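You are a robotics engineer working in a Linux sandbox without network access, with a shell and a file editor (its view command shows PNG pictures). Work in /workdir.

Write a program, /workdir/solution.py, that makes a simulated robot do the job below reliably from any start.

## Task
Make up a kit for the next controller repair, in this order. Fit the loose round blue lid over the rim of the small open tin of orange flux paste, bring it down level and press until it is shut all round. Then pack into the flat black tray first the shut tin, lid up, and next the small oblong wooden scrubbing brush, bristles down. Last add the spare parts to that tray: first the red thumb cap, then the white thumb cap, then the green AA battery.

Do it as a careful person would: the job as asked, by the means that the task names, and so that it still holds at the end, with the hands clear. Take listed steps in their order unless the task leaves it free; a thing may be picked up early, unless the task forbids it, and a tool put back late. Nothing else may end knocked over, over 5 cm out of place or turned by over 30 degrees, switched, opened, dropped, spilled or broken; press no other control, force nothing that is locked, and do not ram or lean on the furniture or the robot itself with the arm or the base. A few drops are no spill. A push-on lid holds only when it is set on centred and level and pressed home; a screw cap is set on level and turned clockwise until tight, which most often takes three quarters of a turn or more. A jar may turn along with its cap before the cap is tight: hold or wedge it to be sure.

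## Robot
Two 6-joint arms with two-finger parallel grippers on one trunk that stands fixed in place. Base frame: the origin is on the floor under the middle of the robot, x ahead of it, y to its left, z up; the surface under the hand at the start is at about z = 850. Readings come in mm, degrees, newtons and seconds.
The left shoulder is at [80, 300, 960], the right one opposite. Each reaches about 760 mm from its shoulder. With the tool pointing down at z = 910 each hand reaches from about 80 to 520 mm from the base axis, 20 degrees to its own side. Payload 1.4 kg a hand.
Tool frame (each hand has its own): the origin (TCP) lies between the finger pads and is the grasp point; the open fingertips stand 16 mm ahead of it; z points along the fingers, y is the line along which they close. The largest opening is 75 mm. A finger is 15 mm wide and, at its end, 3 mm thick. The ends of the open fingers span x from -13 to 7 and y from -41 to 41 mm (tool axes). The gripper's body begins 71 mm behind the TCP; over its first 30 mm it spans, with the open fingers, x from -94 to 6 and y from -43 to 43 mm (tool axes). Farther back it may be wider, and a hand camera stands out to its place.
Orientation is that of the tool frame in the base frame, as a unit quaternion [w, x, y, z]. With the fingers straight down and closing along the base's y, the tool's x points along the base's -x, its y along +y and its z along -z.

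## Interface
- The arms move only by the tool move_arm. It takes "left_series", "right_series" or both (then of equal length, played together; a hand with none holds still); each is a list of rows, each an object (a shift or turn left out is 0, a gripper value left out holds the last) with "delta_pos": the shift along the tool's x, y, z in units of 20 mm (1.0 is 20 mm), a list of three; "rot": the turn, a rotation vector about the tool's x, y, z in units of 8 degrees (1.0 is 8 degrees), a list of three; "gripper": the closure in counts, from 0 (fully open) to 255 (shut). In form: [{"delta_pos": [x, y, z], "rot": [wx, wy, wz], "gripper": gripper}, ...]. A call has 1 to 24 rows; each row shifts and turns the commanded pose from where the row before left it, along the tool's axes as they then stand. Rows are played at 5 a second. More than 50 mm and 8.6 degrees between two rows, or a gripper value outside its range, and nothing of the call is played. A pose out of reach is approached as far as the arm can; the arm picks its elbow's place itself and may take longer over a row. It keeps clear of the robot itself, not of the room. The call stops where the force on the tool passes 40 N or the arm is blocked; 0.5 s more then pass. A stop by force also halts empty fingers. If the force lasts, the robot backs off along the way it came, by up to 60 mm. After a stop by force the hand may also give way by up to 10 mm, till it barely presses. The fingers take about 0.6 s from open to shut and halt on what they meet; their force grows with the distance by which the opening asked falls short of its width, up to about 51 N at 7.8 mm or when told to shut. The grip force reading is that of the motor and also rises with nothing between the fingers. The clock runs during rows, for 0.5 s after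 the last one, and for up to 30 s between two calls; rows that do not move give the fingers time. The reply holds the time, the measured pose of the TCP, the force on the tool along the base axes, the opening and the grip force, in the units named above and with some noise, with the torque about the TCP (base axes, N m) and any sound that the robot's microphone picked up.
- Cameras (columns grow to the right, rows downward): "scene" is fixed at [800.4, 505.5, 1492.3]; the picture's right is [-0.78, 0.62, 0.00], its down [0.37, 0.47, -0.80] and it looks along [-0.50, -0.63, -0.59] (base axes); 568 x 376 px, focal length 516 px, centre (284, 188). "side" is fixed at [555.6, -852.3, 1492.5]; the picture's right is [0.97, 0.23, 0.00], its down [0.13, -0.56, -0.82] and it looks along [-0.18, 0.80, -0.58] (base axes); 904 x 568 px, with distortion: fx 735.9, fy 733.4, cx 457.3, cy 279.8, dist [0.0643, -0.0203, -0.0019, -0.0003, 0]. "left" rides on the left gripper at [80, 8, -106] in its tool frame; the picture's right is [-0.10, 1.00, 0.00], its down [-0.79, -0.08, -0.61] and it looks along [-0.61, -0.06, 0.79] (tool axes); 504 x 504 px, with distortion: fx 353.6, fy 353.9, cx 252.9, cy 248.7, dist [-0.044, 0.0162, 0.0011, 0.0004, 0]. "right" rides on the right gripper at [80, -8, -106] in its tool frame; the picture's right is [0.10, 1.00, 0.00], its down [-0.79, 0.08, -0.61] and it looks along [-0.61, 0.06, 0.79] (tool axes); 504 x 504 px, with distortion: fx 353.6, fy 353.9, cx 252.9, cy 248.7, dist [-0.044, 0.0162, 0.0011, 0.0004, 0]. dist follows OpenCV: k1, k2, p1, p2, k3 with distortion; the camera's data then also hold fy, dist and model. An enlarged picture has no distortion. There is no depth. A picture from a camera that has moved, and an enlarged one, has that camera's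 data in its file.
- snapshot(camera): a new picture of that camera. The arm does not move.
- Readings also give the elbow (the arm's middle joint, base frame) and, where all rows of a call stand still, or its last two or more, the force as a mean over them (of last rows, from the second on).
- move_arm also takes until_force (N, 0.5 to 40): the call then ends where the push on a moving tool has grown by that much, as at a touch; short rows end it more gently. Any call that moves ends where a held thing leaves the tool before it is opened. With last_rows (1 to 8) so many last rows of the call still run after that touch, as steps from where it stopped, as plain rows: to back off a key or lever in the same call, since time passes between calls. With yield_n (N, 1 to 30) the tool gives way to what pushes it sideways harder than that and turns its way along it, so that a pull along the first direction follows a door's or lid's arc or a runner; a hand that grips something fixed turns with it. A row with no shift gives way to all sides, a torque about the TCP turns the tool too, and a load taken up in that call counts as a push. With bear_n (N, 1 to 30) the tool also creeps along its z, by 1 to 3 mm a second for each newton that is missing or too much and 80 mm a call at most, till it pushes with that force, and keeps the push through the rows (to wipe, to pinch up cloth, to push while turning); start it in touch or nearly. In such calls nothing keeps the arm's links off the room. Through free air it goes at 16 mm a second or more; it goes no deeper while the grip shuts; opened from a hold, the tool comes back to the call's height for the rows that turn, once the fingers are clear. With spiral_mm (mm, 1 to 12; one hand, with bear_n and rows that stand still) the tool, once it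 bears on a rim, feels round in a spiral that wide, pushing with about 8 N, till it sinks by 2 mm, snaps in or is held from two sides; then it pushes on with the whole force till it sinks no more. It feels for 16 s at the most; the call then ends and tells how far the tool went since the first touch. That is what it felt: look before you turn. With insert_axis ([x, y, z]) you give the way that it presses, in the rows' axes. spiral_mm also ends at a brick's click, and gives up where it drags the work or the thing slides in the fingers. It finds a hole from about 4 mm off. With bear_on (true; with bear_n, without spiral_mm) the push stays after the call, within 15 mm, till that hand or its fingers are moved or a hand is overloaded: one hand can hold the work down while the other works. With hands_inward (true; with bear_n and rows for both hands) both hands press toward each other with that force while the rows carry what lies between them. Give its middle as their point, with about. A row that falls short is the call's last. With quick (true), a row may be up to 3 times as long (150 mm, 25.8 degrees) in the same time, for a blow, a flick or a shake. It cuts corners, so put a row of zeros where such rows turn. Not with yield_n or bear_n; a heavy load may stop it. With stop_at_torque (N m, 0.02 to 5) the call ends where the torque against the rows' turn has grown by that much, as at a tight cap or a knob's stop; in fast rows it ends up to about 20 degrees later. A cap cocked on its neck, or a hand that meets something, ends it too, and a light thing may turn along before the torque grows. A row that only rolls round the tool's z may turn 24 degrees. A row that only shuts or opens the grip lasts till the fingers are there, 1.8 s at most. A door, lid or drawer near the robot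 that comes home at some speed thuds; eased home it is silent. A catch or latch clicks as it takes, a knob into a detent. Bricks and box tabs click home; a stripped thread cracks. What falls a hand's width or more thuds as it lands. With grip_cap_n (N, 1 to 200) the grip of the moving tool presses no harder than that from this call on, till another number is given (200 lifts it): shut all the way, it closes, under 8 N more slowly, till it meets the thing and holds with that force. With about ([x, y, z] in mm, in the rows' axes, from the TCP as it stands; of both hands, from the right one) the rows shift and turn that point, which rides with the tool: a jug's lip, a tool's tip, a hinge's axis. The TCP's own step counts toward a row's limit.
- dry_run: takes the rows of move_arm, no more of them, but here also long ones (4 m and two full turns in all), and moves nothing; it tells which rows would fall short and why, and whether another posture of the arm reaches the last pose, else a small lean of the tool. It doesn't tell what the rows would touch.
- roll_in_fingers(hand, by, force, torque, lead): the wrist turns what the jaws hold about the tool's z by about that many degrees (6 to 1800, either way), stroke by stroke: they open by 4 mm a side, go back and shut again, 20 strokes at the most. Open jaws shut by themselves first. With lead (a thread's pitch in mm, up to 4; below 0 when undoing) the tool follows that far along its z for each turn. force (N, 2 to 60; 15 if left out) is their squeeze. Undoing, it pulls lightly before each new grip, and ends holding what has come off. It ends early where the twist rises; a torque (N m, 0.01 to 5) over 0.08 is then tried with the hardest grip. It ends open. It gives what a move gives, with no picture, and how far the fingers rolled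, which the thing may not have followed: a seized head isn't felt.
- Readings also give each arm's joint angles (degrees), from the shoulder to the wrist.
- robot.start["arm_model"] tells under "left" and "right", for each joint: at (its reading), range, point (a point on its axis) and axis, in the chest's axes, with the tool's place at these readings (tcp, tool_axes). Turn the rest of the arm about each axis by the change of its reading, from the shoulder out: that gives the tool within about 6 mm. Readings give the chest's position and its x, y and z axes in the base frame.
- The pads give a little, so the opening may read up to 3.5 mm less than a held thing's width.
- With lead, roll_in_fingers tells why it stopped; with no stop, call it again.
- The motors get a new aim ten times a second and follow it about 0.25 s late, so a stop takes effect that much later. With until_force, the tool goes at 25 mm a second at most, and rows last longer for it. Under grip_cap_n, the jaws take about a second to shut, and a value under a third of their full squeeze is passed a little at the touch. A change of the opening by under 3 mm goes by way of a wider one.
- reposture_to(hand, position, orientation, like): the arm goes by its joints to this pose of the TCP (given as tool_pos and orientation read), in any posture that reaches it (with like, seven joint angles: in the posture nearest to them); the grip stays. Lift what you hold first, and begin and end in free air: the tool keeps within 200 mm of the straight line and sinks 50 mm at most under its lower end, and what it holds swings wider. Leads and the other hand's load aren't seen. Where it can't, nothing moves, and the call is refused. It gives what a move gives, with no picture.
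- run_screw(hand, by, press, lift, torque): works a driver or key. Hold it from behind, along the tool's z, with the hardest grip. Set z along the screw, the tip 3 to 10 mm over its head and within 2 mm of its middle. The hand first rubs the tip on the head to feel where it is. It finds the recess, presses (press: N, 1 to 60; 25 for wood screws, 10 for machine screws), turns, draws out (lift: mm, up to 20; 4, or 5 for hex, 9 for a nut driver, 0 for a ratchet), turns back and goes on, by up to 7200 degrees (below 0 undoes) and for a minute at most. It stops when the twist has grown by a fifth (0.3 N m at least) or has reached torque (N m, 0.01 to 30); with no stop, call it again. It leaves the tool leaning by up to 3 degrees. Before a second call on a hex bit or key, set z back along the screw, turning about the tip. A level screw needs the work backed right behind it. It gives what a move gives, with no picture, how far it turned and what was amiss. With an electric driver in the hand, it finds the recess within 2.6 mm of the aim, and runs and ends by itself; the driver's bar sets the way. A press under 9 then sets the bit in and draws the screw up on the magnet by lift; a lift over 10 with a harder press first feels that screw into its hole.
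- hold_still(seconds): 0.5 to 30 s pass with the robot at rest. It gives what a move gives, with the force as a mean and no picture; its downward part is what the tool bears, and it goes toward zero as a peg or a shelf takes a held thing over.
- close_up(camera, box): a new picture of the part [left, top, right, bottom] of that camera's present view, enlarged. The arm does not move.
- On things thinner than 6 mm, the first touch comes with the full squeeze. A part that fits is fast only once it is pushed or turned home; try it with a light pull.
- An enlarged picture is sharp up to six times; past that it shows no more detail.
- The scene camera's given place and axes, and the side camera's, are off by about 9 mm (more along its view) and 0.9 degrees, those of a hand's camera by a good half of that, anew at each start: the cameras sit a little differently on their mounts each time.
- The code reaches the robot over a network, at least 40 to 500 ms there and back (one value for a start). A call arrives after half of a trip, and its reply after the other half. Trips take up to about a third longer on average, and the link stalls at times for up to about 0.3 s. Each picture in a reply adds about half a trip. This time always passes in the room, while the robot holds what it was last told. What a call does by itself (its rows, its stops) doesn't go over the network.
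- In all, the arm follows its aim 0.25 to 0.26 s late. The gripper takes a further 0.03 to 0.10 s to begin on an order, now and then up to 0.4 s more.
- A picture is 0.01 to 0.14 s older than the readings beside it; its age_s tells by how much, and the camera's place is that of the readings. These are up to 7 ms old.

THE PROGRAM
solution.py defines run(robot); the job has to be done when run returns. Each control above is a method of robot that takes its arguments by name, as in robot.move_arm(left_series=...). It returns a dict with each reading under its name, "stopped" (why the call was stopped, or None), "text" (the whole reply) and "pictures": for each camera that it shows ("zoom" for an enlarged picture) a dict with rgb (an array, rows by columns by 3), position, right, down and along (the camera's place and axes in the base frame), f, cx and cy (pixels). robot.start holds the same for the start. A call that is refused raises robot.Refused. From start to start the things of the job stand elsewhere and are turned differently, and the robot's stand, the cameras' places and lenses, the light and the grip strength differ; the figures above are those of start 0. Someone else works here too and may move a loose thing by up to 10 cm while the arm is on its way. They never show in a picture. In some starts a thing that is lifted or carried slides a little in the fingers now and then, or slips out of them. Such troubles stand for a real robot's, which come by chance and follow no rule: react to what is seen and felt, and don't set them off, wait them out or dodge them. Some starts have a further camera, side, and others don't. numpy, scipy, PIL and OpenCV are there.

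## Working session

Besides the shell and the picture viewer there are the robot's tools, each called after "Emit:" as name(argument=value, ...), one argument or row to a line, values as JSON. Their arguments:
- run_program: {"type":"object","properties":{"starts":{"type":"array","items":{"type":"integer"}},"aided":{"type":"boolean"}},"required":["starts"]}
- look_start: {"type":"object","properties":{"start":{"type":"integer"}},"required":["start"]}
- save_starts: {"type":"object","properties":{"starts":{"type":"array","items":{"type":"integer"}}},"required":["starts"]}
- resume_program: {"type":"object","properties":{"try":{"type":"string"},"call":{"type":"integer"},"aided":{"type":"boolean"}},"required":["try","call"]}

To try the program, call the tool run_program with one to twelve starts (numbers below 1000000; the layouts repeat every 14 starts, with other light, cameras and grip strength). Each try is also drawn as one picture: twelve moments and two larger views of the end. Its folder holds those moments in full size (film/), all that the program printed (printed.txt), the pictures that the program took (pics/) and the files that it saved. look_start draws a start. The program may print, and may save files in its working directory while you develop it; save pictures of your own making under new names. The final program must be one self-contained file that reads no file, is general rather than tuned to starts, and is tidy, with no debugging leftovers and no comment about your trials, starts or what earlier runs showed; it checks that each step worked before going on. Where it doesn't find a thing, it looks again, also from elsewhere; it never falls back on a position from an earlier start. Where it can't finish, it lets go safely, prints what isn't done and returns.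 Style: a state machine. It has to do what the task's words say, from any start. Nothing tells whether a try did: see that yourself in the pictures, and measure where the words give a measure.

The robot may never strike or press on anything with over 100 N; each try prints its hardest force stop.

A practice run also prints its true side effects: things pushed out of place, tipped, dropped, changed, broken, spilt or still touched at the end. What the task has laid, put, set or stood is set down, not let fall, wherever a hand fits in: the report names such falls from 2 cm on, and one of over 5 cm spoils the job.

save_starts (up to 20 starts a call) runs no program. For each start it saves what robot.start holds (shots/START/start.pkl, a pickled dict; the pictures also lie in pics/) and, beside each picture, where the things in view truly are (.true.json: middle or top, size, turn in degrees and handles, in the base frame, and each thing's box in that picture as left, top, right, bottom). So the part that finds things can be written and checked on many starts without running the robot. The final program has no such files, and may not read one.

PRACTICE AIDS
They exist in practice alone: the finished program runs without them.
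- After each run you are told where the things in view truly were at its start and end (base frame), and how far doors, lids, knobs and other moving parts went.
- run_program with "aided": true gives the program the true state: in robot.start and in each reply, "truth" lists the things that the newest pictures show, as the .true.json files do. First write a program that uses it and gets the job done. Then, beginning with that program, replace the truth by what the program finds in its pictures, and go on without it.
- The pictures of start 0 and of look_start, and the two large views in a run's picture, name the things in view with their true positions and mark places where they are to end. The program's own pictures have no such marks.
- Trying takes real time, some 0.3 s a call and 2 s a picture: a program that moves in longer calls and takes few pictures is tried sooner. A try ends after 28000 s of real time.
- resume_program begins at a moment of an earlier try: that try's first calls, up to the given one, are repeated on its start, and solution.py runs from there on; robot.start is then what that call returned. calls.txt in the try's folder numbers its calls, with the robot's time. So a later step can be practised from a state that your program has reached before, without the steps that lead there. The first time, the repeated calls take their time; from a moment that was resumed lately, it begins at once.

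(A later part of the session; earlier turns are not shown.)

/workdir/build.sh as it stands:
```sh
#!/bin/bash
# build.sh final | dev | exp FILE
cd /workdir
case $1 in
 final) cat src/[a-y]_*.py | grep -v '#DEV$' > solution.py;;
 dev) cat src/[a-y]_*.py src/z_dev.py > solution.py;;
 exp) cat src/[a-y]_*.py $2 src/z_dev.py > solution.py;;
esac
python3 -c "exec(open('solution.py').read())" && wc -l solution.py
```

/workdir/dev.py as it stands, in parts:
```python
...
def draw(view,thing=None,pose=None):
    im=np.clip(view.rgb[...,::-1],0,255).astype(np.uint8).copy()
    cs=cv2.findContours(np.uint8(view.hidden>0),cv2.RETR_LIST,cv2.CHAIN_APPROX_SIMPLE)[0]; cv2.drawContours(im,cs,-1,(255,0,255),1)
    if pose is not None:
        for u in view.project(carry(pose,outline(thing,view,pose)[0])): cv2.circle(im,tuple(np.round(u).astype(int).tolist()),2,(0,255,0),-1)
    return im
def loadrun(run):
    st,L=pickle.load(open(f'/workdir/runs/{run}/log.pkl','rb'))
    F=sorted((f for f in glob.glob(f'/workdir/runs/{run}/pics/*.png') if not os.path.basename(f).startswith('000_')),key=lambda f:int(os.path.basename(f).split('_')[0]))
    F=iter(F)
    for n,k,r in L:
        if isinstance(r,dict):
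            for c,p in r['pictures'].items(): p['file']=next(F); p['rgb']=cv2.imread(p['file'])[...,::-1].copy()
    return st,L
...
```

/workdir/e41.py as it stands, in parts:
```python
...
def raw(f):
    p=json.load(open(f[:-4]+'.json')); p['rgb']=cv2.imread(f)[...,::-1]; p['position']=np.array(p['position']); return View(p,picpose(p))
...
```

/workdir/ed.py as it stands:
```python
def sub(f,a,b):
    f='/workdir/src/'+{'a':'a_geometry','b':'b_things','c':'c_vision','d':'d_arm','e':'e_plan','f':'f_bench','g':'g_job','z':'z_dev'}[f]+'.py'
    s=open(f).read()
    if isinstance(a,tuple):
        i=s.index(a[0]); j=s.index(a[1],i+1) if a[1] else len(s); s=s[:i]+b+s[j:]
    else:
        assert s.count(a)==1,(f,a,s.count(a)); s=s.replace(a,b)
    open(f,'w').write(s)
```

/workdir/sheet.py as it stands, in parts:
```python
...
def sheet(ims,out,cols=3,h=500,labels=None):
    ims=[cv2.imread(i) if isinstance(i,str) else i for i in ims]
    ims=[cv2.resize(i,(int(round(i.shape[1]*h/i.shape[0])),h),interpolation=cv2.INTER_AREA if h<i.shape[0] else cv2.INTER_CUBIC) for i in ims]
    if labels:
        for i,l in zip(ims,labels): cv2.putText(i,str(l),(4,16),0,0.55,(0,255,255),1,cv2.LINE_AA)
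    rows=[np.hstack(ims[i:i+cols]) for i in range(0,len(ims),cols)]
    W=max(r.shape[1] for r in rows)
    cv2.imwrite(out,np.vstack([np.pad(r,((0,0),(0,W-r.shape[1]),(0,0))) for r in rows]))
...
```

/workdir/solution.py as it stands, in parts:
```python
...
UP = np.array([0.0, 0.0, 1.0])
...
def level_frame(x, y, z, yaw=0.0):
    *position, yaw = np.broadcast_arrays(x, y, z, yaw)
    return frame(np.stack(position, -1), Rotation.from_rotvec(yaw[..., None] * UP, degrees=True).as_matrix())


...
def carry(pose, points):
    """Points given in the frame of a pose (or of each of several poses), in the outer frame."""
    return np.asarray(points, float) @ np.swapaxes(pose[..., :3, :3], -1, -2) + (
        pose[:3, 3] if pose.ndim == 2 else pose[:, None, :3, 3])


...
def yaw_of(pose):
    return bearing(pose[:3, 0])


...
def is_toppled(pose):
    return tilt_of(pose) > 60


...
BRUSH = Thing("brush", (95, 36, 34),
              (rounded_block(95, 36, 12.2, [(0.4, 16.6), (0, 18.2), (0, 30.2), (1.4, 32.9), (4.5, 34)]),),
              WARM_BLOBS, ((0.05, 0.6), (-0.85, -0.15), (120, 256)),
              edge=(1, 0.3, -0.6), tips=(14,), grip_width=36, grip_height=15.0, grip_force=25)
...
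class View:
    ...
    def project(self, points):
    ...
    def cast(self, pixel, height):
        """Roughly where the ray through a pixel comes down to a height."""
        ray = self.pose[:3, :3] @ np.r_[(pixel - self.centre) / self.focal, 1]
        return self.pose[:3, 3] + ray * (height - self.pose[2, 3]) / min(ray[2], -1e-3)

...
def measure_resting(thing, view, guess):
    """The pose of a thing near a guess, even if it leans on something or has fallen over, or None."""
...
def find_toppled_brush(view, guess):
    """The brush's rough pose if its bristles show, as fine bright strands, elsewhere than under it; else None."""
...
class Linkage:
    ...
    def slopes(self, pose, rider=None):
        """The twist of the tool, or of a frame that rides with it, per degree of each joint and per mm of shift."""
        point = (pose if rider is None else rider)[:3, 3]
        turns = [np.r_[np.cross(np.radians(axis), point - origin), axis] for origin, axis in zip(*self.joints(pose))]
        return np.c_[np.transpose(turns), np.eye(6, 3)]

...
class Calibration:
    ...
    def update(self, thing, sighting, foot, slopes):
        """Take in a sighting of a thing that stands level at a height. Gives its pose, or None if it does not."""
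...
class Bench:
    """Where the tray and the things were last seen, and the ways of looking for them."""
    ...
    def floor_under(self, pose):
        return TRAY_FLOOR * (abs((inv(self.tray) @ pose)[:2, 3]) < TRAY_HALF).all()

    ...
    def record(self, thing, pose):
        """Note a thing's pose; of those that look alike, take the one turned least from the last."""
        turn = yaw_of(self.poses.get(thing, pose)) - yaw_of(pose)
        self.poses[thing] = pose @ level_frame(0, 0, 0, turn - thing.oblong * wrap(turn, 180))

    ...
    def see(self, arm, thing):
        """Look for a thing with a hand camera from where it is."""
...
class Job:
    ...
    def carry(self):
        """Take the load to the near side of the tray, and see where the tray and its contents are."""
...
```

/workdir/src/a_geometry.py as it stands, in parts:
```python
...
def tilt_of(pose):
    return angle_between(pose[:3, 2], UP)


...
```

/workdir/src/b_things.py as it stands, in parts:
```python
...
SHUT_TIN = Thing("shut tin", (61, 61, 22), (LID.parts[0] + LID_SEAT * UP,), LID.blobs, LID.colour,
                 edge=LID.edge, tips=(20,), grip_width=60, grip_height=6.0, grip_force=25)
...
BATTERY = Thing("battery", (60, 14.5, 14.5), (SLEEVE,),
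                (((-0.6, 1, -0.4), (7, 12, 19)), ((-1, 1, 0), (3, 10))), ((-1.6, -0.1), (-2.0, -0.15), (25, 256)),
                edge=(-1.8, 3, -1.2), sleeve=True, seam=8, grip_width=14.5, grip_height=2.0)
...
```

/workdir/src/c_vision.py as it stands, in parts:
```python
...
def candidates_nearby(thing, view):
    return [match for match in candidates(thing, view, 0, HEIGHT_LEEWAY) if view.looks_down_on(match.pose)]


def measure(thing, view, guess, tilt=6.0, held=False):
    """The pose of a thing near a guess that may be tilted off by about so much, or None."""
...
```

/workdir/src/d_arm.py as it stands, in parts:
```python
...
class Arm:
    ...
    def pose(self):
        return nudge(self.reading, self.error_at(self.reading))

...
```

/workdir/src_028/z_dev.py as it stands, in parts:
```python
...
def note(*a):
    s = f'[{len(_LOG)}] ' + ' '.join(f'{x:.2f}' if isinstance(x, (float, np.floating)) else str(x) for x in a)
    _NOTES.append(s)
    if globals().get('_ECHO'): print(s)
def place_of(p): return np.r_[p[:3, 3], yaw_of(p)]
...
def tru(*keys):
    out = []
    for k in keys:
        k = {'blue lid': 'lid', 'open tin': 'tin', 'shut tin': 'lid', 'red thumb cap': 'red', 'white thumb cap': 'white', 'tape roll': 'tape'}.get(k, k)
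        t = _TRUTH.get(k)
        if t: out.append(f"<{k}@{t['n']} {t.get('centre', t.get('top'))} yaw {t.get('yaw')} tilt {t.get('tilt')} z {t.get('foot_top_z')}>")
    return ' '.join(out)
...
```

View /workdir/v/b.png

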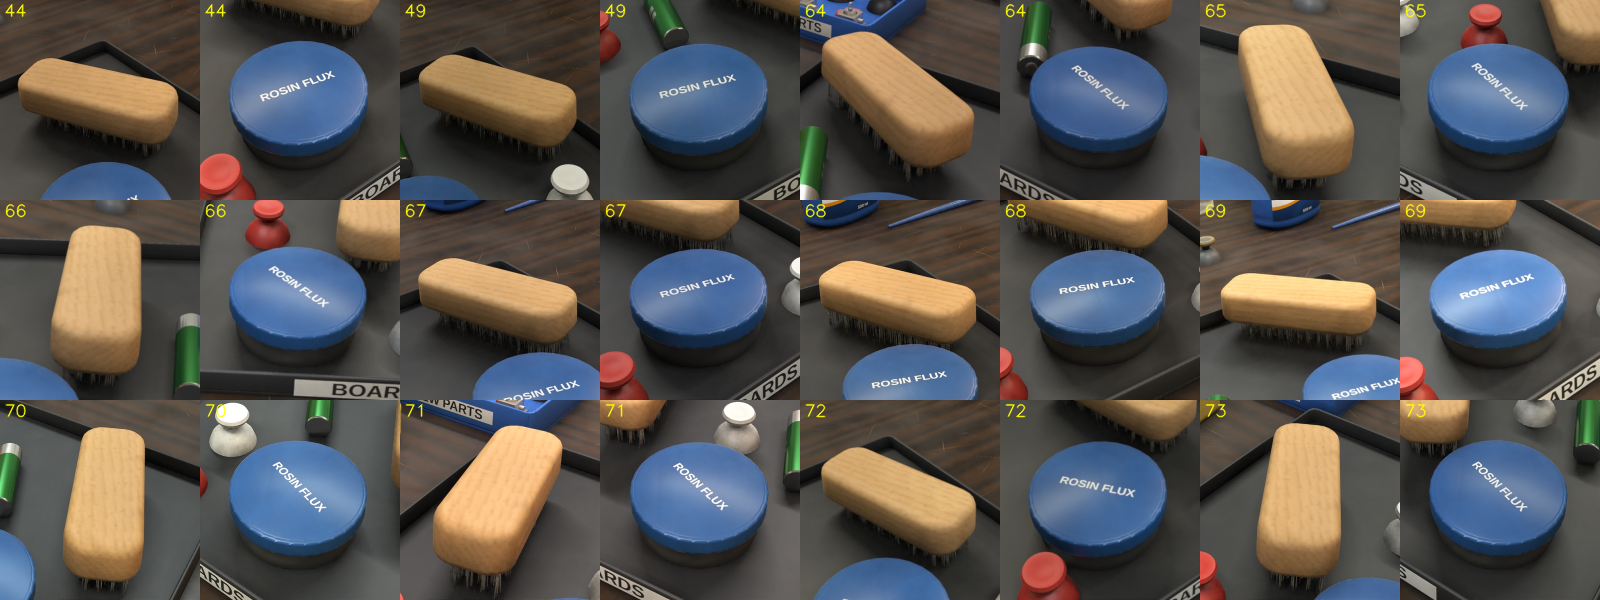

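View /workdir/v/a.png

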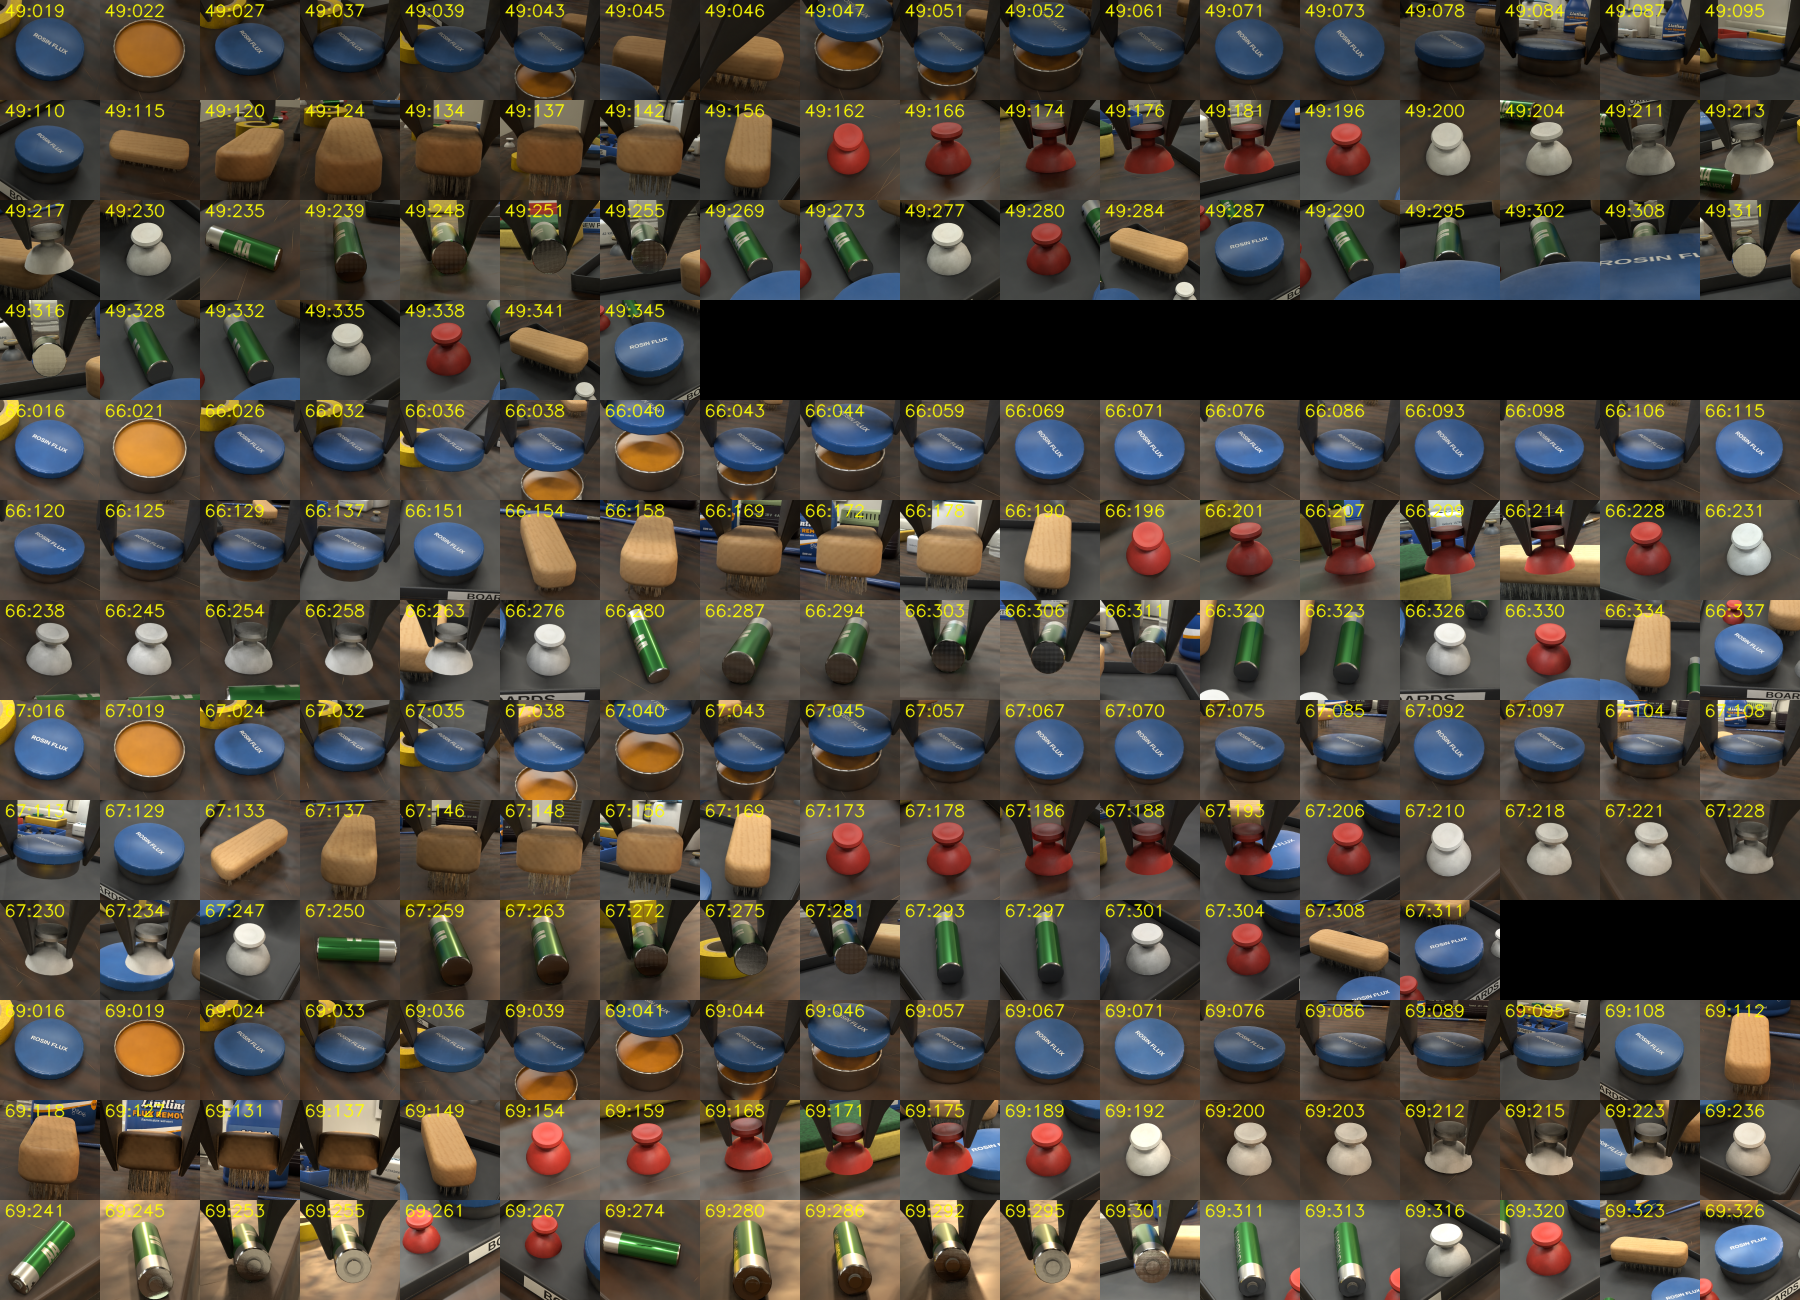

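```bash
cd /workdir && cat > e50.py <<'E'
from e41 import *
d='runs/029_start49/pics/'; ims=[];lab=[]
for n in (269,273,290,328,332):
    s=raw([f for f in glob.glob(f'{d}{n-1}_*.png')][0]); z=raw(f'{d}{n}_zoom.png')
    tin=candidates_nearby(SHUT_TIN,s)[0]
    for c in candidates_nearby(BATTERY,s)[:1]:
        m=measure(BATTERY,z,c.pose)
        print(n,'cam',z.pose[:3,3],'guess',place_of(c.pose),round(c.misfit,2),'->',m and (place_of(m.pose),round(float(tilt_of(m.pose)),1),round(float(m.misfit),2),np.sqrt(np.diag(m.spread))),'tin',place_of(tin.pose))
        ims.append(draw(z,BATTERY,m and m.pose)); lab.append(str(n))
sheet(ims,'v/a.png',5,330,lab)
E
python3 e50.py; grep -h "ASKEW" runs/01[6-9]_*/notes.txt | grep "tilt 0 " | cut -c1-150; grep -h "calib" runs/01[6-9]_*/notes.txt | python3 -c "
import sys,re,collections,numpy as np
D=collections.defaultdict(list)
for l in sys.stdin:
    m=re.search(r'calib ([a-z ]+?) +(new )? *\[.*chi ([\d.]+)',l); D[m[1],bool(m[2])].append(float(m[3]))
for k,v in sorted(D.items()): print(k,len(v),np.sort(v)[-6:].round(0))"
```

```text
269 cam [425.2 147.9 181. ] guess [652.4  41.3  -1.  167.7] 0.24 -> (array([647.2,  42.7,   0.8, 168.8]), 0.8, 0.0, array([1.6, 0.9, 1.1, 4.7, 1. , 0.2])) tin [574.   61.5   4.8  -0. ]
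273 cam [430.7 150.4 184.8] guess [663.3  36.3 -10.1 168.6] 0.22 -> (array([660.3,  36.7, -10. , 169.8]), 3.4, 0.08, array([1.4, 1.1, 1. , 5.5, 1. , 0.4])) tin [573.9  62.1   4.4   0. ]
290 cam [432.3 149.3 184.7] guess [655.6  40.3  -3.7 168.5] 0.2 -> (array([655.9,  39.2,  -6.1, 169.5]), 2.6, 0.04, array([1.7, 1.2, 1.3, 5.3, 1. , 0.3])) tin [574.2  62.2   4.7  -0. ]
328 cam [429.2 141.  181.4] guess [661.7  34.2  -5.7 166.9] 0.22 -> (array([649.8,  38.7,   0.8, 167.9]), 1.4, 0.0, array([1.2, 0.8, 0.9, 3.7, 0.8, 0.2])) tin [574.4  61.4   5.6   0. ]
332 cam [431.5 146.4 181.4] guess [655.3  36.9  -2.8 167.8] 0.24 -> (array([650.5,  38.6,  -1.4, 168. ]), 1.2, 0.04, array([1.2, 0.8, 0.9, 4.5, 1. , 0.2])) tin [574.4  61.6   3.9  -0. ]
[124] seen brush [679.2 -16.9  -8.2  43.2] ASKEW 0 <brush@124 [659.0, -36.0, 869.0] yaw 38.0 tilt 0 z [852.0, 886.0]>
('battery', False) 84 [19. 20. 21. 21. 30. 35.]
('battery', True) 101 [ 8.  9. 10. 12. 13. 14.]
('blue lid', False) 46 [5. 5. 5. 6. 6. 7.]
('blue lid', True) 40 [4. 4. 5. 6. 6. 7.]
('brush', False) 70 [1835. 2122. 2136. 2430. 2619. 2997.]
('brush', True) 109 [10. 10. 13. 13. 18. 55.]
('open tin', False) 86 [   6.    7.    7.    8.   10. 1610.]
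('open tin', True) 45 [1. 1. 1. 2. 2. 2.]
('red thumb cap', False) 62 [   4.    5.    5. 1860. 1900. 2655.]
('red thumb cap', True) 106 [5. 5. 6. 6. 8. 8.]
('shut tin', False) 103 [5. 5. 5. 6. 8. 8.]
('shut tin', True) 101 [5. 5. 5. 5. 6. 6.]
('white thumb cap', False) 54 [ 9.  9. 10. 10. 13. 13.]
('white thumb cap', True) 131 [ 8.  8.  9.  9. 11. 17.]
```

View /workdir/v/a.png

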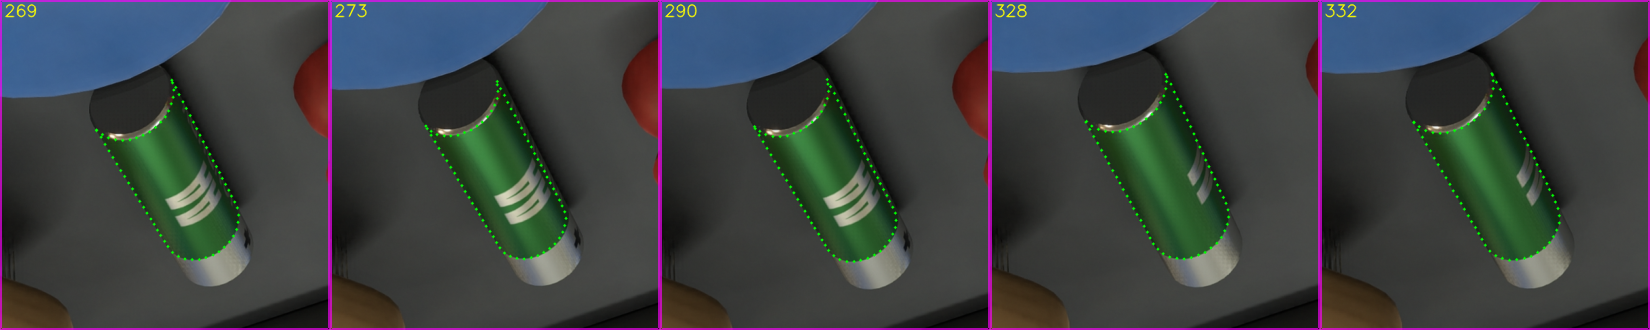

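```bash
cd /workdir && python3 - <<'E'
from ed import sub
sub('c','''    def scale(self, point):''','''    def in_line_with(self, point, height):
        return self.cast(self.project(point), height)

    def scale(self, point):''')
sub('f',('        if thing is BRUSH:','    def see(self'),'''        if thing is BRUSH:
            self.toppled_brush = lie = find_toppled_brush(view, guess)
            if lie is not None:
                middle = view.in_line_with(carry(lie, BRUSH.middle), self.floor_under(lie) + BRUSH.middle[2])
                self.record(BRUSH, level_frame(*middle - 10.5 * UP, yaw_of(lie)))
                self.askew.add(BRUSH)
                note('seen TOPPLED brush', middle, yaw_of(lie), lie[:3, 2], tru('brush'))  #DEV
                return True
        sighting = measure_resting(thing, view, guess)
        if not sighting:
            note('  examine failed', thing.name, place_of(guess), tru(thing.name))  #DEV
            return False
        pose, askew = self.resting_pose(arm, thing, view, sighting)
        self.record(thing, pose)
        self.askew = self.askew | {thing} if askew else self.askew - {thing}
        note('seen', thing.name, place_of(self.poses[thing]), f'ASKEW {tilt_of(pose):.0f}' * int(askew), tru(thing.name))  #DEV
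        return True

    def resting_pose(self, arm, thing, view, sighting):
        """The pose by which to grasp a sighted thing, and whether it lies askew."""
        pose, floor = sighting.pose, self.floor_under(sighting.pose)
        if is_toppled(pose):
            middle = carry(pose, thing.middle)
            note('  TOPPLED', middle)  #DEV
            return level_frame(*middle - 14 * UP), middle[2] > 24
        level = arm.calibration.update(thing, sighting, floor, arm.linkage.slopes(arm.pose, pose))
        if level is not None:
            return level, False
        if pose[2, 3] < 0 and thing is not SHUT_TIN:   # dim edges make a thing look small, and so too far off
            return level_frame(*view.in_line_with(pose[:3, 3], floor), yaw_of(pose)), False
        return pose, True

''')
E
./build.sh final; awk 'length>120{print FNR": "length}' solution.py; grep -n "note(\|tru(\|DEV\|open(\|truth" solution.py; grep -n "#" solution.py | sed 's/^\([0-9]*\):.*#/\1 #/' | cut -c1-110 | tr '\n' ';'; rm -rf src_030; cp -r src src_030
cat > e51.py <<'E'
from e41 import *
import types
d='runs/029_start49/pics/'; s=raw(glob.glob(d+'272_*.png')[0]); z=raw(d+'273_zoom.png')
m=measure(BATTERY,z,candidates_nearby(BATTERY,s)[0].pose)
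st,_=loadrun('026_start3'); b=Bench(types.SimpleNamespace(start=st)); b.tray=level_frame(620,31,0); arm=b.arms[0]
arm.calibration.update=lambda *a:None
p,a=b.resting_pose(arm,BATTERY,z,m); print(); print(place_of(m.pose),'->',place_of(p),a)
E
python3 e51.py
```

```text
1501 solution.py
19 # ---------------------------------------------------------------------------- geometry;116 # ---------------------------------------------------------------------------- the things;122 # length, width and height;123 # convex point sets that make up the coloured outline;124 # (RGB weights, thresholds) that cut it out of a picture;125 # bounds on log(R / G), log(B / G) and the brightest channel;126 # RGB weights in which its outline is sharp;127 # the outline is a thin bright line instead of a step;128 # only its curved side is coloured, and darkly toward the edges;129 # by so much at least it stands out from what lies round it;130 # width of gaps in its colour that belong to it;131 # tilts at which it may come to rest after a slip;133 # of the fingertips over its foot;154 # height of the lid's lower edge on the shut tin;155 # its inner radius;186 # points from which all of it is seen;189 # ---------------------------------------------------------------------------- seeing;191 # a thing that a hand camera sees may lie on another;269 # covariance of the pose;270 # under 1 where the match is good;540 # ---------------------------------------------------------------------------- the arms;545 # of the empty hand;546 # of the foot of a load;604 # a straighter arm shakes;690 # degrees a row;691 # by so much each joint trails its command;692 # in N m per radian;858 # ---------------------------------------------------------------------------- planning;1014 # offset, tilt, low edge;1048 # ----------------------------------------------------------------------------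 keeping track of the bench;1058 # things that do not stand level on the bench or the tray's floor;1060 # the full pose of the brush while it is not on its bristles;1178 # dim edges make a thing look small, and so too far off;1213 # ---------------------------------------------------------------------------- the job;1238 # of one state for one thing;1239 # with one thing;1326 # The states;1366 # from so close its bristles would hide its outline;1454 # the soft wrist turns this into a light touch;
[660.3  36.7 -10.  169.8] -> [646.1  43.7   2.  169.8] False
```

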